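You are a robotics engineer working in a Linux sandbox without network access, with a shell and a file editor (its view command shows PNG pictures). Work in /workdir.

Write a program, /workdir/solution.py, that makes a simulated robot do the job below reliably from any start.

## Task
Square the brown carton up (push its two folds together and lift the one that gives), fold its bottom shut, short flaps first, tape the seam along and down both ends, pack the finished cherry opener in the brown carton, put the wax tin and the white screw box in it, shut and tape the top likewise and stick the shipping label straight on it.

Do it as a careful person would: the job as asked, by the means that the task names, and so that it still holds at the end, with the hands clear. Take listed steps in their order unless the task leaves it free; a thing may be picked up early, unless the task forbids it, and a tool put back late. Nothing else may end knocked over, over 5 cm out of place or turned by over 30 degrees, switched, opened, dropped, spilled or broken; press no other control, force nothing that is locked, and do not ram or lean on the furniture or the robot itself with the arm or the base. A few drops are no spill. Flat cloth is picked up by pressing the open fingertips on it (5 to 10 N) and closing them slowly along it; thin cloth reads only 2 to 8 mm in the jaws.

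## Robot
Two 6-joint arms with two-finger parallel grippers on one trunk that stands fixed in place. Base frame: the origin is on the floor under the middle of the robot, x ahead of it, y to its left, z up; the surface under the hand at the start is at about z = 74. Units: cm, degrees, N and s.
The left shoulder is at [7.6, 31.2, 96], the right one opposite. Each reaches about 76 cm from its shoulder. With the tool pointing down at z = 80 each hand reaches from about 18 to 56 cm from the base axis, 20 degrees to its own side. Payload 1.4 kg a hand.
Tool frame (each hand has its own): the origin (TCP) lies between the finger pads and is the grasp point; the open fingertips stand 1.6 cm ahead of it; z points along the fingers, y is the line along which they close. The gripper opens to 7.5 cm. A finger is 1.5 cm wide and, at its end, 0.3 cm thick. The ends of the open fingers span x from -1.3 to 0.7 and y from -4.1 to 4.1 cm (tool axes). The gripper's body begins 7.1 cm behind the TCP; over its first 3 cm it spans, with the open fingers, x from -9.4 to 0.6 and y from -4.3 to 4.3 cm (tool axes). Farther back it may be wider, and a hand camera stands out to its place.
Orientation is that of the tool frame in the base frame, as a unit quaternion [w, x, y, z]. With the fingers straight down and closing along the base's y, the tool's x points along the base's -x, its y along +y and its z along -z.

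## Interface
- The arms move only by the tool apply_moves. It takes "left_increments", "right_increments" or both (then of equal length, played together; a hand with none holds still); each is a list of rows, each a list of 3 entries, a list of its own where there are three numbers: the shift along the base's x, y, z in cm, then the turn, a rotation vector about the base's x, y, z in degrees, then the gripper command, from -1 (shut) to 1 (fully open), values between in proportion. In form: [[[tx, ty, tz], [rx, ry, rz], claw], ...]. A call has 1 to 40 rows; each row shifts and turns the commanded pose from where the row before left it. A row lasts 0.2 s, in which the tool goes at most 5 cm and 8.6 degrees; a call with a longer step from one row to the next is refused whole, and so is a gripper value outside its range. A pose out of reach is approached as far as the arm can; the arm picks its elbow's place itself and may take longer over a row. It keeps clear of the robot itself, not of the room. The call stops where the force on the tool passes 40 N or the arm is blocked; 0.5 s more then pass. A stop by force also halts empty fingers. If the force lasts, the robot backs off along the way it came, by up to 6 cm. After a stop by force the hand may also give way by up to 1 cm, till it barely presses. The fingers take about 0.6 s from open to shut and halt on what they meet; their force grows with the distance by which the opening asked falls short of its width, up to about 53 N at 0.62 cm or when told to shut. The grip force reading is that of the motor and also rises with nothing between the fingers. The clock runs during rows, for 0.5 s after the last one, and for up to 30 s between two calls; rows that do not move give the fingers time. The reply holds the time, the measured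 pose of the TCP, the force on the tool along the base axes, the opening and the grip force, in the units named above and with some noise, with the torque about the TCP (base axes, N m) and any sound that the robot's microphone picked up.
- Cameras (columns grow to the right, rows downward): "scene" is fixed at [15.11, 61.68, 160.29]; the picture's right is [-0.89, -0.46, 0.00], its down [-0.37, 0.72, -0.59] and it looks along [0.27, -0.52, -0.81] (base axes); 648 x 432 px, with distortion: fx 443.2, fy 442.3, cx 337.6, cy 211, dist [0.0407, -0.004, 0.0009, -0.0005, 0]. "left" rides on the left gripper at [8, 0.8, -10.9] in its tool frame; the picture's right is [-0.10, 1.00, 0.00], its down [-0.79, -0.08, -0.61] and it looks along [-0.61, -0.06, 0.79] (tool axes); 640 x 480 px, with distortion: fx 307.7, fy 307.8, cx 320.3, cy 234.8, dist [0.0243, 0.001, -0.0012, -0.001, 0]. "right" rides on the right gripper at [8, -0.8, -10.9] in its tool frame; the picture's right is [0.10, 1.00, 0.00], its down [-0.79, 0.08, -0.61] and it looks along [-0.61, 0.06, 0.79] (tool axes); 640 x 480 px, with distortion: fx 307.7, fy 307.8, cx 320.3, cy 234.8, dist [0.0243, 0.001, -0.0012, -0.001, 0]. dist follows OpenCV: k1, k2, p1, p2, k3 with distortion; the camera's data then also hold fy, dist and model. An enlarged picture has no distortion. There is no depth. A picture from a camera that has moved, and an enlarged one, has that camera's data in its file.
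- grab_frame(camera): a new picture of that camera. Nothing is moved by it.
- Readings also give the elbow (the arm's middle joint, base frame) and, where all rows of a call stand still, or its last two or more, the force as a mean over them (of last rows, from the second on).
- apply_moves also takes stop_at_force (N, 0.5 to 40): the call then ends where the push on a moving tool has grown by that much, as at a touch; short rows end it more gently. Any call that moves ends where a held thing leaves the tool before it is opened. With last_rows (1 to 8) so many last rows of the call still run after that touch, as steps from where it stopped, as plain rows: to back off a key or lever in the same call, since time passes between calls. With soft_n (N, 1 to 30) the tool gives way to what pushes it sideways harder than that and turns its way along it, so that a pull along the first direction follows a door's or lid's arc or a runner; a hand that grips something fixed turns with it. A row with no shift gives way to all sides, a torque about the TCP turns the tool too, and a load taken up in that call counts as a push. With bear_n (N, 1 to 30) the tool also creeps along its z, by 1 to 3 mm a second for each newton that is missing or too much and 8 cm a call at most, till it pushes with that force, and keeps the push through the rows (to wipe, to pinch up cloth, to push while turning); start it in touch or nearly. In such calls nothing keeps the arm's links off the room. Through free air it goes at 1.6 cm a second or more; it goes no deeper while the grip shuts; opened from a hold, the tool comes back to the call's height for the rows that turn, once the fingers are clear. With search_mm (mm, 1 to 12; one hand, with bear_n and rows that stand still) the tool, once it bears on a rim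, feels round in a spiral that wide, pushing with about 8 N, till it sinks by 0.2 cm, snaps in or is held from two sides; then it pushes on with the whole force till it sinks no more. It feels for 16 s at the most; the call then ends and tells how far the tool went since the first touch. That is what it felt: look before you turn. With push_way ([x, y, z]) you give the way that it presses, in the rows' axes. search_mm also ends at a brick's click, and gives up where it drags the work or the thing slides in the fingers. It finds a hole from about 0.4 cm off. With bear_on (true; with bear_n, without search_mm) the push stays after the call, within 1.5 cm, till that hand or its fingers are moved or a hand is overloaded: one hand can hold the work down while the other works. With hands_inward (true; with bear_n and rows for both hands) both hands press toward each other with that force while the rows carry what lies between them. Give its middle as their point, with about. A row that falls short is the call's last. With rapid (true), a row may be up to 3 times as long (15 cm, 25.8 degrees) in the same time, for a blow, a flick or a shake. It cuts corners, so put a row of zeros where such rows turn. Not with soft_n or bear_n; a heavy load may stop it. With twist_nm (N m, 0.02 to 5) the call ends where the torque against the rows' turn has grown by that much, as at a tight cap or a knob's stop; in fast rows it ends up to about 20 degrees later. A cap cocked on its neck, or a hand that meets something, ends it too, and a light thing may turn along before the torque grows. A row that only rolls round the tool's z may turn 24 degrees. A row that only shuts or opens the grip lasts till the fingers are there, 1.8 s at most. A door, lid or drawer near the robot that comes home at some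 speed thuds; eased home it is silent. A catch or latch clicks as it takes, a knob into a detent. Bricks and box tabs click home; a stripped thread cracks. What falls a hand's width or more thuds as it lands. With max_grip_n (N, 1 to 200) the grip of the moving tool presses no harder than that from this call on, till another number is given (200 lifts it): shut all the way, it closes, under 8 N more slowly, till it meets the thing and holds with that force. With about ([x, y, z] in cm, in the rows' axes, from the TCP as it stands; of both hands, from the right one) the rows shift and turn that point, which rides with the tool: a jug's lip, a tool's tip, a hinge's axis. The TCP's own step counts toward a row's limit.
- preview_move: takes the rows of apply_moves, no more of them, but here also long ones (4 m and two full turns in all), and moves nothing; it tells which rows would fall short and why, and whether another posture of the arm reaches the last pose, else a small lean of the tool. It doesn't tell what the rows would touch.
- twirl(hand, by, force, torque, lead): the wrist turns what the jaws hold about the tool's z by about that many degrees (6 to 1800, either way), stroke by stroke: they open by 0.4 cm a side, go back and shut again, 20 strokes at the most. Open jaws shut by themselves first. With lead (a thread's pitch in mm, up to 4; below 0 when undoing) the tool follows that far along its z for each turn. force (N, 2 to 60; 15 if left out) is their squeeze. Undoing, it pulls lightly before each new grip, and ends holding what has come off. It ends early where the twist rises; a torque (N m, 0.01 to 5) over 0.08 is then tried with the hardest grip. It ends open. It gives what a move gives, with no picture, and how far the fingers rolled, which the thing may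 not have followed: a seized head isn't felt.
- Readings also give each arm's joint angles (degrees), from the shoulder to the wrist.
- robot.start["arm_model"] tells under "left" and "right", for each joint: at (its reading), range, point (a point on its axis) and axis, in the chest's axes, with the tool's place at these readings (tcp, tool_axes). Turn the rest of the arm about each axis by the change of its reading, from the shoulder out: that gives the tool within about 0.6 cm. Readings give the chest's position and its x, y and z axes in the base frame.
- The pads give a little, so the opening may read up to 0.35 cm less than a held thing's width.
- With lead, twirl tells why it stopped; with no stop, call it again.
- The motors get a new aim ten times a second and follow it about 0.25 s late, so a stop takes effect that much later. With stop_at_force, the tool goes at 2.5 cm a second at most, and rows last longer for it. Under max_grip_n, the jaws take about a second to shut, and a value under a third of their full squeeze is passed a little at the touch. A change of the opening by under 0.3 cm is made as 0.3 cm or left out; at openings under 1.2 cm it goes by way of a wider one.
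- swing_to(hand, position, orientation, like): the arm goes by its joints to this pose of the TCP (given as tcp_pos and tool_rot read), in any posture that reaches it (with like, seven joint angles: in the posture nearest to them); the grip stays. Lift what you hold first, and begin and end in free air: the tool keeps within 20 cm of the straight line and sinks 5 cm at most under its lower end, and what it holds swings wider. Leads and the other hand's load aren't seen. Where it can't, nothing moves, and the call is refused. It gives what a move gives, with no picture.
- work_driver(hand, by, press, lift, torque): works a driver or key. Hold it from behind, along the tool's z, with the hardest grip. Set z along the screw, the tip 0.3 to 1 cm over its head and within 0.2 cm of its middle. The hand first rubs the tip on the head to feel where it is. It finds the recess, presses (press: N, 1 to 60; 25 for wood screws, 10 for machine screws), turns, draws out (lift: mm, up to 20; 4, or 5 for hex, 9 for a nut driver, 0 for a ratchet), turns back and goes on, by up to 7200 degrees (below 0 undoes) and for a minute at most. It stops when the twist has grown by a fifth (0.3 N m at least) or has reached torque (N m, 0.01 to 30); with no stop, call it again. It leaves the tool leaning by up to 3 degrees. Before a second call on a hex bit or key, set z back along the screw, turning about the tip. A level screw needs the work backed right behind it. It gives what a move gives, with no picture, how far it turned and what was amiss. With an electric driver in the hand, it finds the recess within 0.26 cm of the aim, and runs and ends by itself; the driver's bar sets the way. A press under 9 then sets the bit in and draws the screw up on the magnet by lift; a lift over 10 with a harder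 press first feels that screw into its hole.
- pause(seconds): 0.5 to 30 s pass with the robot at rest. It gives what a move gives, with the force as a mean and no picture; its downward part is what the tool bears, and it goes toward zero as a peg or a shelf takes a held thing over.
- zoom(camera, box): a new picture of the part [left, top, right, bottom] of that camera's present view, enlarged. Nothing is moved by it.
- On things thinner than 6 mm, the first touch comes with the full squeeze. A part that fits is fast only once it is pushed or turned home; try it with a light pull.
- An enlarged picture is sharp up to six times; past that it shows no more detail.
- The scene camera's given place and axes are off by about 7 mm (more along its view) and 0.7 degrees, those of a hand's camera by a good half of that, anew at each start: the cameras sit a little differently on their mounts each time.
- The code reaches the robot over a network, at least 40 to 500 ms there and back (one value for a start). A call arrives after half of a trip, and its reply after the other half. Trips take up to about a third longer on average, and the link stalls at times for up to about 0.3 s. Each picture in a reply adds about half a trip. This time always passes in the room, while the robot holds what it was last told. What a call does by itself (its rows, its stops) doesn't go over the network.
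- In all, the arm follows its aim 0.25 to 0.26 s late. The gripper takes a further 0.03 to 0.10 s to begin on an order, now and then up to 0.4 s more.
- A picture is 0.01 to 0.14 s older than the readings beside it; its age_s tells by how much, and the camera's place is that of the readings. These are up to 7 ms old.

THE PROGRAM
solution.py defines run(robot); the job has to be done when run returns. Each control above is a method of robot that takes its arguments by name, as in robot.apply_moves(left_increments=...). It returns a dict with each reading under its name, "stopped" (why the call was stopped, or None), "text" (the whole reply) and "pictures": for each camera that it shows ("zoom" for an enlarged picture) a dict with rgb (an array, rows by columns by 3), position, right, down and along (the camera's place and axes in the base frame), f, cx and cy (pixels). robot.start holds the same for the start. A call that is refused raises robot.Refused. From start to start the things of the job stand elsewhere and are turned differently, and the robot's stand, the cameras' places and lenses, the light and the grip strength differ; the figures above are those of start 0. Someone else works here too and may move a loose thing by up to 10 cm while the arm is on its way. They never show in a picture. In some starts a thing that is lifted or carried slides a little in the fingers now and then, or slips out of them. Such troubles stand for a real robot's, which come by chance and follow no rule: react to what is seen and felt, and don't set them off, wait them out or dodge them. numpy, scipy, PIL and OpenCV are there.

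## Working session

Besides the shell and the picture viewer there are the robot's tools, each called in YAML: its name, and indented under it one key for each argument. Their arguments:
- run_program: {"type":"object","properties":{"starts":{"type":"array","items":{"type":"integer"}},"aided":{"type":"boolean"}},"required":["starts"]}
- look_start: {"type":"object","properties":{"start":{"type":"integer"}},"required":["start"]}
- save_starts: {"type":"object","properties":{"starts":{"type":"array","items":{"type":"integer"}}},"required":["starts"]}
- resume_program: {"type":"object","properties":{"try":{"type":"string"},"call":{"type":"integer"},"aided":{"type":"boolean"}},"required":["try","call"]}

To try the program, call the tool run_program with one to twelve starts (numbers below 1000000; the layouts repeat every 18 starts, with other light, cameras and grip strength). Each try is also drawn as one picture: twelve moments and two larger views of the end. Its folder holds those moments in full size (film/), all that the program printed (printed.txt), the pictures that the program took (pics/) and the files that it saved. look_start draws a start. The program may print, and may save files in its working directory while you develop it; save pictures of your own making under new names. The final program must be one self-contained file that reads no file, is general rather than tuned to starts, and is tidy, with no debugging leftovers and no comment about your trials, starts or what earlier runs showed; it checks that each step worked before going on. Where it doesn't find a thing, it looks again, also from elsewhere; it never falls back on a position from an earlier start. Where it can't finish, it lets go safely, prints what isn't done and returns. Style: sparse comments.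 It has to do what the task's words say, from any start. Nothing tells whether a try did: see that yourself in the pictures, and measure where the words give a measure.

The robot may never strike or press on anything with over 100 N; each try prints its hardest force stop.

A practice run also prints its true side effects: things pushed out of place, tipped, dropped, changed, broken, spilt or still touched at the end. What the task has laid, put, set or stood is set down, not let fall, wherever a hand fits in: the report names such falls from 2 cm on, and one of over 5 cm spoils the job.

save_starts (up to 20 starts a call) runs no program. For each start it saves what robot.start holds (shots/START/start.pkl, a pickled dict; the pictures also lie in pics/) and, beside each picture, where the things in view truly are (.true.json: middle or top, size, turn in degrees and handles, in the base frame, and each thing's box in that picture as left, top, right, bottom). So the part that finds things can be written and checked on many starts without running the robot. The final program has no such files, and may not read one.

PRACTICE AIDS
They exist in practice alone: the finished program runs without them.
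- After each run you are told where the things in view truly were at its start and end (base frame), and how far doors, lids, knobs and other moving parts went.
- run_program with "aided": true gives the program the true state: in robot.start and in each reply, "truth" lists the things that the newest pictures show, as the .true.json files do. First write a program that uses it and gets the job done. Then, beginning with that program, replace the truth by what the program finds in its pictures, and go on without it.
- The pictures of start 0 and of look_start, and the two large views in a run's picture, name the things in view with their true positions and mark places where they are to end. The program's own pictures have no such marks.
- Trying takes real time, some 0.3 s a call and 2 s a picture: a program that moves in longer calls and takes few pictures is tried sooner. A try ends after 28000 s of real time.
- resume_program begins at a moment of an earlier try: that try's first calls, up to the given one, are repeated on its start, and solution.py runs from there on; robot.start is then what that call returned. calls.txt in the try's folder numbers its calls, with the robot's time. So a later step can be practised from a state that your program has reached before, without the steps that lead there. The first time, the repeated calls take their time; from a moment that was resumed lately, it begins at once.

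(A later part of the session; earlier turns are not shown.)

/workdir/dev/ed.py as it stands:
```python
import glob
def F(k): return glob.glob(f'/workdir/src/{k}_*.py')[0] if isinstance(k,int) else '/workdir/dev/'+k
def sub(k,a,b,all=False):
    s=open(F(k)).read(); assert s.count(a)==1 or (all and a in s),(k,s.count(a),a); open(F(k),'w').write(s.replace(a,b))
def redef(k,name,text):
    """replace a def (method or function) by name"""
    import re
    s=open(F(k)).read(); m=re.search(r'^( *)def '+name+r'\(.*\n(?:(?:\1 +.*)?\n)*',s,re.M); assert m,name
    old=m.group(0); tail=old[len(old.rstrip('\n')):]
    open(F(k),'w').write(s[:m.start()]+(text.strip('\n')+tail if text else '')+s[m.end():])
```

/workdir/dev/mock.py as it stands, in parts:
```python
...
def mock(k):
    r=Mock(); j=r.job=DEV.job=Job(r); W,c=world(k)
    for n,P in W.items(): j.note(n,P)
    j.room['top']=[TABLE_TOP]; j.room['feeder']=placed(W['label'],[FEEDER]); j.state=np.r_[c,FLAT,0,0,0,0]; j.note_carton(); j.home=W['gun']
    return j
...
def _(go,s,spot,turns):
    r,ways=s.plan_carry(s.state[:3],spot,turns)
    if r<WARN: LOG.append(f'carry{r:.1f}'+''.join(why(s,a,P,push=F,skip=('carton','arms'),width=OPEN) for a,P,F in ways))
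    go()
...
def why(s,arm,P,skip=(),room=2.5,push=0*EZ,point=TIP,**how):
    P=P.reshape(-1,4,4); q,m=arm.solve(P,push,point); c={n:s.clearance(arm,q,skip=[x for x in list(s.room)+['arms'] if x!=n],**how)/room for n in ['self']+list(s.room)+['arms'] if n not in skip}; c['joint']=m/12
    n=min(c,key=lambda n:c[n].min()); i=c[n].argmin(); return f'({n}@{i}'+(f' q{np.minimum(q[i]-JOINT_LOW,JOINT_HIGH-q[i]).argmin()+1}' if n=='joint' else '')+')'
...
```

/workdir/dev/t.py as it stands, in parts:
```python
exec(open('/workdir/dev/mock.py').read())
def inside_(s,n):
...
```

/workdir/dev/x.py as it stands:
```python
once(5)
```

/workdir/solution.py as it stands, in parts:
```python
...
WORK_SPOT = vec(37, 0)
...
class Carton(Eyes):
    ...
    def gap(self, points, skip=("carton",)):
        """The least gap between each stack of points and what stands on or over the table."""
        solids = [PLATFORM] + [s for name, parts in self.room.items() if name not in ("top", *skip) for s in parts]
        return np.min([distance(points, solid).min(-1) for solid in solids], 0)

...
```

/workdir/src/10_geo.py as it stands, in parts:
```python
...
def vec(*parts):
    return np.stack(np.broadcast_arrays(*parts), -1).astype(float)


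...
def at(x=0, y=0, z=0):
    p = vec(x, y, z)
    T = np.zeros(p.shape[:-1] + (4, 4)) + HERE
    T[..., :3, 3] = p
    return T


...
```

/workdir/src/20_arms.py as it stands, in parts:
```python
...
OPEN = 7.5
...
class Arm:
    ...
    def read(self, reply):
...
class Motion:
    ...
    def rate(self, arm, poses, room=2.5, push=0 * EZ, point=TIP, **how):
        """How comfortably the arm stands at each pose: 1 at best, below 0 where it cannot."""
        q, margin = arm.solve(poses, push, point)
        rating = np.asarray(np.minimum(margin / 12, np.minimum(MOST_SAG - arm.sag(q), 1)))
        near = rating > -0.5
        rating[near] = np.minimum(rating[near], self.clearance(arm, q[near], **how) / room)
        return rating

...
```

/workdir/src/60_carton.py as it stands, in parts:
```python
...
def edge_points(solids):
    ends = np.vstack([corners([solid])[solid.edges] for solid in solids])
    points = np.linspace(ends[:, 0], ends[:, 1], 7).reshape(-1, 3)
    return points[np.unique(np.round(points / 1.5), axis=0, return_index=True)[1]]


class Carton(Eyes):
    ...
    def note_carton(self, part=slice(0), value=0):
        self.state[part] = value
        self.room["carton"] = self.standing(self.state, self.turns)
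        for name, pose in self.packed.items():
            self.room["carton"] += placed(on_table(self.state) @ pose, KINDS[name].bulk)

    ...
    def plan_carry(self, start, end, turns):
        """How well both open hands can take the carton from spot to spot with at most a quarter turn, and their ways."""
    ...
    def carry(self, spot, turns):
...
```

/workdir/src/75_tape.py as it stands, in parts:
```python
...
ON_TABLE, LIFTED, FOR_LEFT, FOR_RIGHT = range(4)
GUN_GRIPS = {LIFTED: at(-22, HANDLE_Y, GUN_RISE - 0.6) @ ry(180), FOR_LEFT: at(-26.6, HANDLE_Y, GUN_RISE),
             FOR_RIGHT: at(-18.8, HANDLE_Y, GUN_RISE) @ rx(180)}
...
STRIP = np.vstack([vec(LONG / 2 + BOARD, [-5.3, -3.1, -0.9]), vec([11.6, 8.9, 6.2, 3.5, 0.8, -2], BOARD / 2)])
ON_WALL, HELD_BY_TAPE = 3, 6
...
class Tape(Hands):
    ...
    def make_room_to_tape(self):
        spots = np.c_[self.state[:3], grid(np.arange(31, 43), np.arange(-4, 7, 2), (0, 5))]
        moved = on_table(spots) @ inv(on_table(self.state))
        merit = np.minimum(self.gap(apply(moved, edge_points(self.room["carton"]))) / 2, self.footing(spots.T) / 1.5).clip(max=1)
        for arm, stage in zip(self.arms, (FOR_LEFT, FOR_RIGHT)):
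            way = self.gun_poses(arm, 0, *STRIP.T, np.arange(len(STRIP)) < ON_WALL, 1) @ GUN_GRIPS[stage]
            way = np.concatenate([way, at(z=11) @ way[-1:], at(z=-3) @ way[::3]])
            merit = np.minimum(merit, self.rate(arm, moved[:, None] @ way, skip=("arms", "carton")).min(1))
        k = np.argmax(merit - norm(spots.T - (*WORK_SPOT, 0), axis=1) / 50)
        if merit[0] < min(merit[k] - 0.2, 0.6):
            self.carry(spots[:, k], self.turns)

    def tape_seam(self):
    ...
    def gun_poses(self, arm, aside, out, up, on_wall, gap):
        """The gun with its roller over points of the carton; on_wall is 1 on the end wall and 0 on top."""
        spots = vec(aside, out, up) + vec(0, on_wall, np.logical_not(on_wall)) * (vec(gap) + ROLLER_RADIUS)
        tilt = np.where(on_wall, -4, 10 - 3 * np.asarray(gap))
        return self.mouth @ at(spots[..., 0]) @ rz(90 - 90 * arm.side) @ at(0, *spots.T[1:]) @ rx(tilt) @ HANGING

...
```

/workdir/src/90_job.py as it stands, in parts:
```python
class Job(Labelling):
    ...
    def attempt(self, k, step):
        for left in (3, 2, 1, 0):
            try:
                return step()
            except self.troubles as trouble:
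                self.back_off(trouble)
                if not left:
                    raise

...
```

```bash
cd /workdir && cat > dev/t2.py <<'E'
exec(open('/workdir/dev/mock.py').read())
for k in (3,4,10,1):
    j=mock(k)
    for a in j.arms: a.base=at(-.7)
    for n in('opener','tin','box'): del j.room[n]
    j.sealed=True; j.turns=-1; j.state=np.r_[37,-2,0,90,52,92,52,92.]; j.note_carton(); print('layout',k)
    for spot in ((34,0,0),(37,-2,0),(37,0,0),(37,2,0),(39,0,0),(42,0,0),(42,2,0),(37,4,0)):
        j.state[:3]=spot; j.note_carton(); out=[]
        for arm, stage in zip(j.arms, (FOR_LEFT, FOR_RIGHT)):
            way = j.gun_poses(arm, 0, *STRIP.T, np.arange(len(STRIP)) < ON_WALL, 1) @ GUN_GRIPS[stage]
            way = np.concatenate([way, at(z=11) @ way[-1:], at(z=-3) @ way[::3]])
            out.append(f"{j.rate(arm,way,skip=('arms','carton')).min():.2f}"+why(j,arm,way,skip=('arms','carton')))
        r,ways=j.plan_carry(vec(37,-2,0),vec(*spot),-1)
        print(' ',spot,*out,'gap %.1f'%j.gap(edge_points(j.room['carton'])),f'carry{r:.1f}'+''.join(why(j,a,P,push=F,skip=('carton','arms'),width=OPEN) for a,P,F in ways))
E
dev/py dev/t2.py
```

```text
layout 3
  (34, 0, 0) 0.97(joint@10 q3) -0.29(joint@10 q3) gap 9.0 carry0.3(table@10)(joint@7 q3)
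  (37, -2, 0) 1.00(joint@10 q3) -0.03(joint@10 q3) gap 6.0 carry1.0(table@0)(joint@1 q3)
  (37, 0, 0) 1.00(joint@10 q3) 0.09(joint@10 q3) gap 6.0 carry0.3(table@10)(joint@7 q3)
  (37, 2, 0) 1.00(joint@10 q3) 0.24(joint@10 q3) gap 6.0 carry-0.5(table@10)(joint@6 q3)
  (39, 0, 0) 1.00(joint@10 q3) 0.38(joint@10 q3) gap 4.0 carry0.3(table@10)(joint@1 q3)
  (42, 0, 0) 1.00(joint@10 q3) 0.86(joint@10 q3) gap 1.1 carry0.3(table@10)(joint@1 q3)
  (42, 2, 0) 1.00(joint@10 q3) 1.00(joint@10 q3) gap 1.1 carry-0.5(table@10)(joint@1 q3)
  (37, 4, 0) 1.00(joint@10 q3) 0.43(joint@10 q3) gap 6.0 carry-1.0(table@10)(joint@5 q3)
layout 4
  (34, 0, 0) 0.97(joint@10 q3) -0.29(joint@10 q3) gap 9.4 carry0.3(table@10)(joint@7 q3)
  (37, -2, 0) 1.00(joint@10 q3) -0.03(joint@10 q3) gap 12.4 carry1.0(table@0)(joint@1 q3)
  (37, 0, 0) 1.00(joint@10 q3) 0.09(joint@10 q3) gap 12.4 carry0.3(table@10)(joint@7 q3)
  (37, 2, 0) 1.00(joint@10 q3) 0.24(joint@10 q3) gap 12.4 carry-0.5(table@10)(joint@6 q3)
  (39, 0, 0) 1.00(joint@10 q3) 0.38(joint@10 q3) gap 10.7 carry0.3(table@10)(joint@1 q3)
  (42, 0, 0) 1.00(joint@10 q3) 0.86(joint@10 q3) gap 7.7 carry0.3(table@10)(joint@1 q3)
  (42, 2, 0) 1.00(joint@10 q3) 1.00(joint@10 q3) gap 7.7 carry-0.5(table@10)(joint@1 q3)
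  (37, 4, 0) 1.00(joint@10 q3) 0.43(joint@10 q3) gap 12.4 carry-1.0(table@10)(joint@5 q3)
layout 10
  (34, 0, 0) 0.97(joint@10 q3) -0.29(joint@10 q3) gap 9.4 carry0.3(table@10)(joint@7 q3)
  (37, -2, 0) 1.00(joint@10 q3) -0.03(joint@10 q3) gap 8.5 carry1.0(table@0)(joint@1 q3)
  (37, 0, 0) 1.00(joint@10 q3) 0.09(joint@10 q3) gap 8.7 carry0.3(table@10)(joint@7 q3)
  (37, 2, 0) 1.00(joint@10 q3) 0.24(joint@10 q3) gap 9.0 carry-0.5(table@10)(joint@6 q3)
  (39, 0, 0) 1.00(joint@10 q3) 0.38(joint@10 q3) gap 6.7 carry0.3(table@10)(joint@1 q3)
  (42, 0, 0) 1.00(joint@10 q3) 0.86(joint@10 q3) gap 3.8 carry0.3(table@10)(joint@1 q3)
  (42, 2, 0) 1.00(joint@10 q3) 1.00(joint@10 q3) gap 4.0 carry-0.5(table@10)(joint@1 q3)
  (37, 4, 0) 1.00(joint@10 q3) 0.43(joint@10 q3) gap 9.2 carry-1.0(table@10)(joint@5 q3)
layout 1
  (34, 0, 0) 0.97(joint@10 q3) -0.29(joint@10 q3) gap 4.1 carry0.5(joint@7 q3)(gun@1)
  (37, -2, 0) 1.00(joint@10 q3) -0.03(joint@10 q3) gap 1.2 carry0.5(joint@1 q3)(gun@1)
  (37, 0, 0) 1.00(joint@10 q3) 0.09(joint@10 q3) gap 1.1 carry0.5(joint@5 q3)(gun@1)
  (37, 2, 0) 1.00(joint@10 q3) 0.24(joint@10 q3) gap 1.1 carry0.5(joint@4 q3)(gun@1)
  (39, 0, 0) 1.00(joint@10 q3) 0.38(joint@10 q3) gap -0.7 carry-0.4(joint@1 q3)(gun@1)
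  (42, 0, 0) 1.00(joint@10 q3) 0.86(joint@10 q3) gap -2.2 carry-1.5(joint@1 q3)(gun@1)
  (42, 2, 0) 1.00(joint@10 q3) 1.00(joint@10 q3) gap -2.2 carry-1.5(joint@1 q3)(gun@1)
  (37, 4, 0) 1.00(joint@10 q3) 0.43(joint@10 q3) gap 1.1 carry0.5(joint@4 q3)(gun@1)
```

```bash
cd /workdir && cat > /tmp/e.py <<'E'
exec(open('/workdir/dev/ed.py').read())
sub(75,'''        k = np.argmax(merit - norm(spots.T - (*WORK_SPOT, 0), axis=1) / 50)
        if merit[0] < min(merit[k] - 0.2, 0.6):
            self.carry(spots[:, k], self.turns)
''','''        for k in np.argsort(norm(spots.T - (*WORK_SPOT, 0), axis=1) / 50 - merit):
            if merit[0] > min(merit[k] - 0.2, 0.6):
                return
            if self.plan_carry(self.state[:3], spots[:, k], self.turns)[0] > 0.2:
                return self.carry(spots[:, k], self.turns)
''')
sub(90,'for left in (3, 2, 1, 0):','for left in reversed(range(6)):')
E
python3 /tmp/e.py; python3 dev/build.py x.py
```

```text
1969 lines
```

run_program:
  starts: [0,1,5,7]
  aided: true

```text
start 0: the program ran to its end; ended at 1448 s after 712 calls; force stops 0; side effects: none; picture: runs/083_start0/film.png
truly, at the start (base frame, cm): brown carton middle [45.0, -1.6, 74.2], turned -88.0 degrees; finished cherry opener middle [47.4, 23.9, 76.0], turned 175.0 degrees; brown carton inside top [39.5, -1.8, 82.6], turned -88.0 degrees; wax tin middle [67.5, 18.0, 75.1], turned 78.0 degrees; white screw box middle [69.8, 29.1, 75.0], turned -77.0 degrees; shipping label middle [68.4, -42.1, 81.5], turned -106.0 degrees; brown carton back bottom flap middle [35.4, -18.5, 75.1], turned to 0.0 degrees (shut 90.0, open 0.0); brown carton front bottom flap middle [34.7, -2.0, 74.2], turned to 0.0 degrees (shut 90.0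, open 0.0); brown carton back wall middle [45.6, -18.1, 75.1], turned to 178.0 degrees (shut 90.0, open 0.0); brown carton left bottom flap middle [34.8, 4.7, 74.9], turned to 0.0 degrees (shut 90.0, open 0.0); brown carton left wall middle [44.7, 5.1, 74.9], turned to 2.0 degrees (shut 90.0, open 0.0); brown carton back top flap middle [55.9, -17.7, 75.1], turned to 0.0 degrees (shut 90.0, open 0.0); wax rag middle [58.5, 54.3, 90.1], its own corners [[47.7, 64.8, 90.1], [47.8, 44.1, 90.1], [68.7, 44.1, 90.1], [68.6, 64.9, 90.1]], 100% lying open; brown carton front top flap middle [55.2, -1.2, 74.2], turned to 0.0 degrees (shut 90.0, open 0.0); brown carton left top flap middle [54.6, 5.5, 74.9], turned to 0.0 degrees (shut 90.0, open 0.0); blue tape gun middle [45.4, -47.6, 76.9], turned 10.0 degrees
truly, at the end (base frame, cm): brown carton middle [49.6, 4.2, 80.2], turned -83.0 degrees; shipping label middle [45.3, 3.6, 86.5], turned 7.0 degrees; brown carton right top flap middle [42.5, -7.9, 85.5], turned to 95.8 degrees (shut 90.0, open 0.0); brown carton left top flap middle [40.1, 14.0, 85.9], turned to 90.0 degrees (shut 90.0, open 0.0); brown carton right wall middle [43.0, -12.0, 80.2], turned to 88.9 degrees (shut 90.0, open 0.0); brown carton left wall middle [39.5, 18.1, 80.2], turned to 88.9 degrees (shut 90.0, open 0.0); wax rag middle [58.5, 54.3, 90.1], its own corners [[47.7, 64.8, 90.1], [47.8, 44.1, 90.1], [68.7, 44.1, 90.1], [68.6, 64.9, 90.1]], 100% lying open; brown carton back top flap middle [37.1, 2.4, 86.3], turned to 90.0 degrees (shut 90.0, open 0.0)
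truly, parts that move: brown carton back bottom flap turns from 90 (shut) to 0 (open) degrees: 0 at the start, 0 to 90.6 on the way, 90 at the end; brown carton front bottom flap turns from 90 (shut) to 0 (open) degrees: 0 at the start, 0 to 90.5 on the way, 90 at the end; brown carton back wall turns from 90 (shut) to 0 (open) degrees: 178 at the start, 45 to 178 on the way, 91.1 at the end; brown carton left bottom flap turns from 90 (shut) to 0 (open) degrees: 0 at the start, 0 to 162.1 on the way, 89.8 at the end; brown carton left wall turns from 90 (shut) to 0 (open) degrees: 2 at the start, 2 to 135 on the way, 88.9 at the end; brown carton back top flap turns from 90 (shut) to 0 (open) degrees: 0 at the start, 0 to 90.3 on the way, 90 at the end; brown carton front top flap turns from 90 (shut) to 0 (open) degrees: 0 at the start, -3.4 to 90.4 on the way, 90.3 at the end; brown carton left top flap turns from 90 (shut) to 0 (open) degrees: 0 at the start, 0 to 142.2 on the way, 90 at the end

start 1: the program ran to its end; ended at 1014 s after 468 calls; force stops 0; side effects: mount box is still touched; picture: runs/083_start1/film.png
truly, at the start (base frame, cm): brown carton middle [29.4, 4.8, 74.2], turned -83.0 degrees; finished cherry opener middle [27.2, 32.7, 76.0], turned -180.0 degrees; brown carton inside top [24.0, 4.1, 82.6], turned -83.0 degrees; wax tin middle [47.8, 42.0, 75.1], turned -175.0 degrees; white screw box middle [49.1, 34.0, 75.0], turned 23.0 degrees; shipping label middle [54.3, -34.8, 81.5], turned -85.0 degrees; brown carton back wall middle [31.4, -11.6, 75.1], turned to 178.0 degrees (shut 90.0, open 0.0); brown carton back bottom flap middle [21.2, -12.8, 75.1], turned to 0.0 degrees (shut 90.0, open 0.0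); brown carton front bottom flap middle [19.2, 3.6, 74.2], turned to 0.0 degrees (shut 90.0, open 0.0); brown carton back top flap middle [41.5, -10.4, 75.1], turned to 0.0 degrees (shut 90.0, open 0.0); brown carton left wall middle [28.6, 11.5, 74.9], turned to 2.0 degrees (shut 90.0, open 0.0); brown carton front top flap middle [39.6, 6.0, 74.2], turned to 0.0 degrees (shut 90.0, open 0.0); brown carton left bottom flap middle [18.8, 10.3, 74.9], turned to 0.0 degrees (shut 90.0, open 0.0); brown carton left top flap middle [38.4, 12.7, 74.9], turned to 0.0 degrees (shut 90.0, open 0.0); leaflet middle [56.4, 8.3, 87.3], turned -89.0 degrees; blue tape gun middle [30.4, -37.6, 76.9], turned 10.0 degrees
truly, at the end (base frame, cm): brown carton middle [43.7, 0.5, 80.2], turned -91.0 degrees; finished cherry opener middle [35.4, -0.3, 76.8], turned 89.0 degrees; wax tin middle [35.3, -1.7, 77.7], turned 103.0 degrees; white screw box middle [35.4, 10.2, 102.6], turned 167.0 degrees; shipping label middle [54.4, -34.8, 81.5], turned -85.0 degrees; brown carton left top flap middle [35.6, 15.7, 90.1], turned to -1.4 degrees (shut 90.0, open 0.0); brown carton right top flap middle [35.0, -14.7, 90.1], turned to -0.0 degrees (shut 90.0, open 0.0); brown carton front top flap middle [43.8, 0.5, 90.5], turned to -0.6 degrees (shut 90.0, open 0.0); brown carton back top flap middle [26.9, 0.3, 90.5], turned to 0.7 degrees (shut 90.0, open 0.0); brown carton left wall middle [35.6, 15.6, 80.2], turned to 88.1 degrees (shut 90.0, open 0.0); brown carton right wall middle [35.0, -14.7, 80.2], turned to 88.1 degrees (shut 90.0, open 0.0); brown carton back wall middle [26.9, 0.3, 80.2], turned to 91.9 degrees (shut 90.0, open 0.0); brown carton left bottom flap middle [35.6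, 11.4, 74.6], turned to 90.0 degrees (shut 90.0, open 0.0); leaflet middle [56.5, 8.3, 87.3], turned -89.0 degrees; brown carton right bottom flap middle [35.0, -10.6, 74.6], turned to 90.0 degrees (shut 90.0, open 0.0); brown carton back bottom flap middle [31.1, 0.3, 74.2], turned to 90.2 degrees (shut 90.0, open 0.0)
truly, parts that move: brown carton back wall turns from 90 (shut) to 0 (open) degrees: 178 at the start, 46.6 to 178 on the way, 91.9 at the end; brown carton back bottom flap turns from 90 (shut) to 0 (open) degrees: 0 at the start, 0 to 90.6 on the way, 90.2 at the end; brown carton front bottom flap turns from 90 (shut) to 0 (open) degrees: 0 at the start, 0 to 90.7 on the way, 90.3 at the end; brown carton back top flap turns from 90 (shut) to 0 (open) degrees: 0 at the start, -0.3 to 4.4 on the way, 0.7 at the end; brown carton left wall turns from 90 (shut) to 0 (open) degrees: 2 at the start, 2 to 133.4 on the way, 88.1 at the end; brown carton front top flap turns from 90 (shut) to 0 (open) degrees: 0 at the start, -2 to 1.6 on the way, -0.6 at the end; brown carton left bottom flap turns from 90 (shut) to 0 (open) degrees: 0 at the start, 0 to 161.4 on the way, 90 at the end; brown carton left top flap turns from 90 (shut) to 0 (open) degrees: 0 at the start, -2.6 to 2.7 on the way, -1.4 at the end

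start 5: the program ran to its end; ended at 493 s after 238 calls; force stops 3, the hardest at 46 N; side effects: tape gun is still touched; picture: runs/083_start5/film.png
truly, at the start (base frame, cm): brown carton middle [47.1, 11.8, 74.2], turned -93.0 degrees; finished cherry opener middle [43.7, 41.6, 76.0], turned -179.0 degrees; brown carton inside top [41.6, 12.0, 82.6], turned -93.0 degrees; wax tin middle [68.8, 29.9, 75.1], turned 39.0 degrees; white screw box middle [76.6, 39.2, 75.0], turned -104.0 degrees; shipping label middle [76.1, -29.7, 81.5], turned -125.0 degrees; brown carton back bottom flap middle [36.0, -4.2, 75.1], turned to 0.0 degrees (shut 90.0, open 0.0); brown carton back wall middle [46.3, -4.7, 75.1], turned to 178.0 degrees (shut 90.0, open 0.0); brown carton front bottom flap middle [36.8, 12.3, 74.2], turned to 0.0 degrees (shut 90.0, open 0.0); brown carton left bottom flap middle [37.5, 19.0, 74.9], turned to 0.0 degrees (shut 90.0, open 0.0); brown carton left wall middle [47.4, 18.5, 74.9], turned to 2.0 degrees (shut 90.0, open 0.0); brown carton back top flap middle [56.5, -5.2, 75.1], turned to 0.0 degrees (shut 90.0, open 0.0); brown carton left top flap middle [57.3, 18.0, 74.9], turned to 0.0 degrees (shut 90.0, open 0.0); blue tape gun middle [45.4, -32.6, 76.9], turned 10.0 degrees; brown carton front top flap middle [57.3, 11.3, 74.2], turned to 0.0 degrees (shut 90.0, open 0.0)
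truly, at the end (base frame, cm): brown carton middle [19.3, -9.1, 87.4], turned -90.0 degrees; finished cherry opener middle [43.7, 41.6, 76.0], turned -179.0 degrees; brown carton inside top [27.4, -9.0, 93.3], turned -90.0 degrees; wax tin middle [68.8, 29.9, 75.1], turned 39.0 degrees; white screw box middle [76.6, 39.2, 75.0], turned -104.0 degrees; shipping label middle [76.1, -29.7, 81.5], turned -125.0 degrees; brown carton front bottom flap middle [21.6, -9.1, 96.7], turned to 42.6 degrees (shut 90.0, open 0.0); brown carton right bottom flap middle [27.6, -20.4, 93.1], turned to 95.6 degrees (shut 90.0, open 0.0); brown carton back bottom flap middle [32.3, -9.6, 96.8], turned to 53.2 degrees (shut 90.0, open 0.0); blue tape gun middle [32.1, 13.1, 102.6], turned -118.0 degrees; brown carton right wall middle [27.8, -24.5, 87.9], turned to 87.6 degrees (shut 90.0, open 0.0); brown carton left bottom flap middle [27.2, 1.7, 93.1], turned to 96.1 degrees (shut 90.0, open 0.0); brown carton back wall middle [36.1, -9.6, 88.4], turned to 92.4 degrees (shut 90.0, open 0.0); brown carton left wall middle [27.6, 5.8, 87.9], turned to 87.6 degrees (shut 90.0, open 0.0); brown carton front top flap middle [20.0, -9.0, 77.1], turned to 1.1 degrees (shut 90.0, open 0.0); brown carton back top flap middle [36.8, -9.6, 78.2], turned to -0.4 degrees (shut 90.0, open 0.0)
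truly, parts that move: brown carton back bottom flap turns from 90 (shut) to 0 (open) degrees: 0 at the start, 0 to 90.7 on the way, 53.2 at the end; brown carton back wall turns from 90 (shut) to 0 (open) degrees: 178 at the start, 45 to 178 on the way, 92.4 at the end; brown carton front bottom flap turns from 90 (shut) to 0 (open) degrees: 0 at the start, 0 to 90.6 on the way, 42.6 at the end; brown carton left bottom flap turns from 90 (shut) to 0 (open) degrees: 0 at the start, 0 to 160.6 on the way, 96.1 at the end; brown carton left wall turns from 90 (shut) to 0 (open) degrees: 2 at the start, 2 to 135 on the way, 87.6 at the end; brown carton back top flap turns from 90 (shut) to 0 (open) degrees: 0 at the start, -3.8 to 3 on the way, -0.4 at the end; brown carton left top flap turns from 90 (shut) to 0 (open) degrees: 0 at the start, 0 to 33.7 on the way, 15.9 at the end; brown carton front top flap turns from 90 (shut) to 0 (open) degrees: 0 at the start, -0.7 to 2.8 on the way, 1.1 at the end

start 7: the program ran to its end; ended at 738 s after 364 calls; force stops 0; side effects: none; picture: runs/083_start7/film.png
truly, at the start (base frame, cm): brown carton middle [34.5, 2.2, 74.2], turned -90.0 degrees; finished cherry opener middle [41.8, 31.8, 76.0], turned -2.0 degrees; brown carton inside top [29.0, 2.2, 82.6], turned -90.0 degrees; wax tin middle [61.6, 25.1, 75.1], turned -37.0 degrees; white screw box middle [54.1, -5.9, 75.0], turned 114.0 degrees; shipping label middle [59.5, -39.0, 81.5], turned -90.0 degrees; brown carton back wall middle [34.5, -14.2, 75.1], turned to 178.0 degrees (shut 90.0, open 0.0); brown carton back bottom flap middle [24.2, -14.2, 75.1], turned to 0.0 degrees (shut 90.0, open 0.0); brown carton left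 wall middle [34.5, 9.0, 74.9], turned to 2.0 degrees (shut 90.0, open 0.0); brown carton back top flap middle [44.8, -14.2, 75.1], turned to 0.0 degrees (shut 90.0, open 0.0); brown carton left bottom flap middle [24.6, 9.0, 74.9], turned to 0.0 degrees (shut 90.0, open 0.0); brown carton front bottom flap middle [24.2, 2.2, 74.2], turned to 0.0 degrees (shut 90.0, open 0.0); brown carton left top flap middle [44.4, 9.0, 74.9], turned to 0.0 degrees (shut 90.0, open 0.0); brown carton front top flap middle [44.8, 2.2, 74.2], turned to 0.0 degrees (shut 90.0, open 0.0); blue tape gun middle [35.4, -42.6, 76.9], turned 10.0 degrees; leaflet middle [67.9, -7.0, 87.3], turned -90.0 degrees
truly, at the end (base frame, cm): brown carton middle [46.9, 0.5, 80.3], turned -91.0 degrees; finished cherry opener middle [41.8, 31.8, 76.0], turned -2.0 degrees; brown carton inside top [38.5, 0.7, 74.8], turned -91.0 degrees; wax tin middle [61.6, 25.1, 75.1], turned -37.0 degrees; white screw box middle [54.1, -5.9, 75.0], turned 114.0 degrees; shipping label middle [59.5, -39.0, 81.5], turned -90.0 degrees; brown carton left top flap middle [38.7, 15.5, 90.2], turned to 1.1 degrees (shut 90.0, open 0.0); brown carton right top flap middle [38.1, -14.7, 90.2], turned to 1.4 degrees (shut 90.0, open 0.0); brown carton left wall middle [38.8, 15.6, 80.3], turned to 87.7 degrees (shut 90.0, open 0.0); brown carton back top flap middle [30.0, 0.3, 90.5], turned to 0.0 degrees (shut 90.0, open 0.0); brown carton right wall middle [38.1, -14.8, 80.3], turned to 87.7 degrees (shut 90.0, open 0.0); brown carton left bottom flap middle [38.9, 11.4, 74.9], turned to 93.4 degrees (shut 90.0, open 0.0); brown carton front top flap middle [46.8, 0.5, 90.6], turned to 1.0 degrees (shut 90.0, open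 0.0); brown carton back wall middle [30.0, 0.3, 80.2], turned to 92.3 degrees (shut 90.0, open 0.0); brown carton right bottom flap middle [38.1, -10.6, 74.8], turned to 92.9 degrees (shut 90.0, open 0.0); wax rag middle [48.5, 59.3, 90.1], its own corners [[37.7, 69.8, 90.1], [37.8, 49.1, 90.1], [58.7, 49.1, 90.1], [58.6, 69.9, 90.1]], 100% lying open
truly, parts that move: brown carton back wall turns from 90 (shut) to 0 (open) degrees: 178 at the start, 48.1 to 178 on the way, 92.3 at the end; brown carton back bottom flap turns from 90 (shut) to 0 (open) degrees: 0 at the start, 0 to 90.5 on the way, 90.3 at the end; brown carton left wall turns from 90 (shut) to 0 (open) degrees: 2 at the start, 2 to 131.9 on the way, 87.7 at the end; brown carton back top flap turns from 90 (shut) to 0 (open) degrees: 0 at the start, 0 to 4.7 on the way, 0 at the end; brown carton left bottom flap turns from 90 (shut) to 0 (open) degrees: 0 at the start, 0 to 161.3 on the way, 93.4 at the end; brown carton front bottom flap turns from 90 (shut) to 0 (open) degrees: 0 at the start, 0 to 90.4 on the way, 89.6 at the end; brown carton left top flap turns from 90 (shut) to 0 (open) degrees: 0 at the start, 0 to 1.4 on the way, 1.1 at the end; brown carton front top flap turns from 90 (shut) to 0 (open) degrees: 0 at the start, -0.2 to 2.9 on the way, 1 at the end
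```

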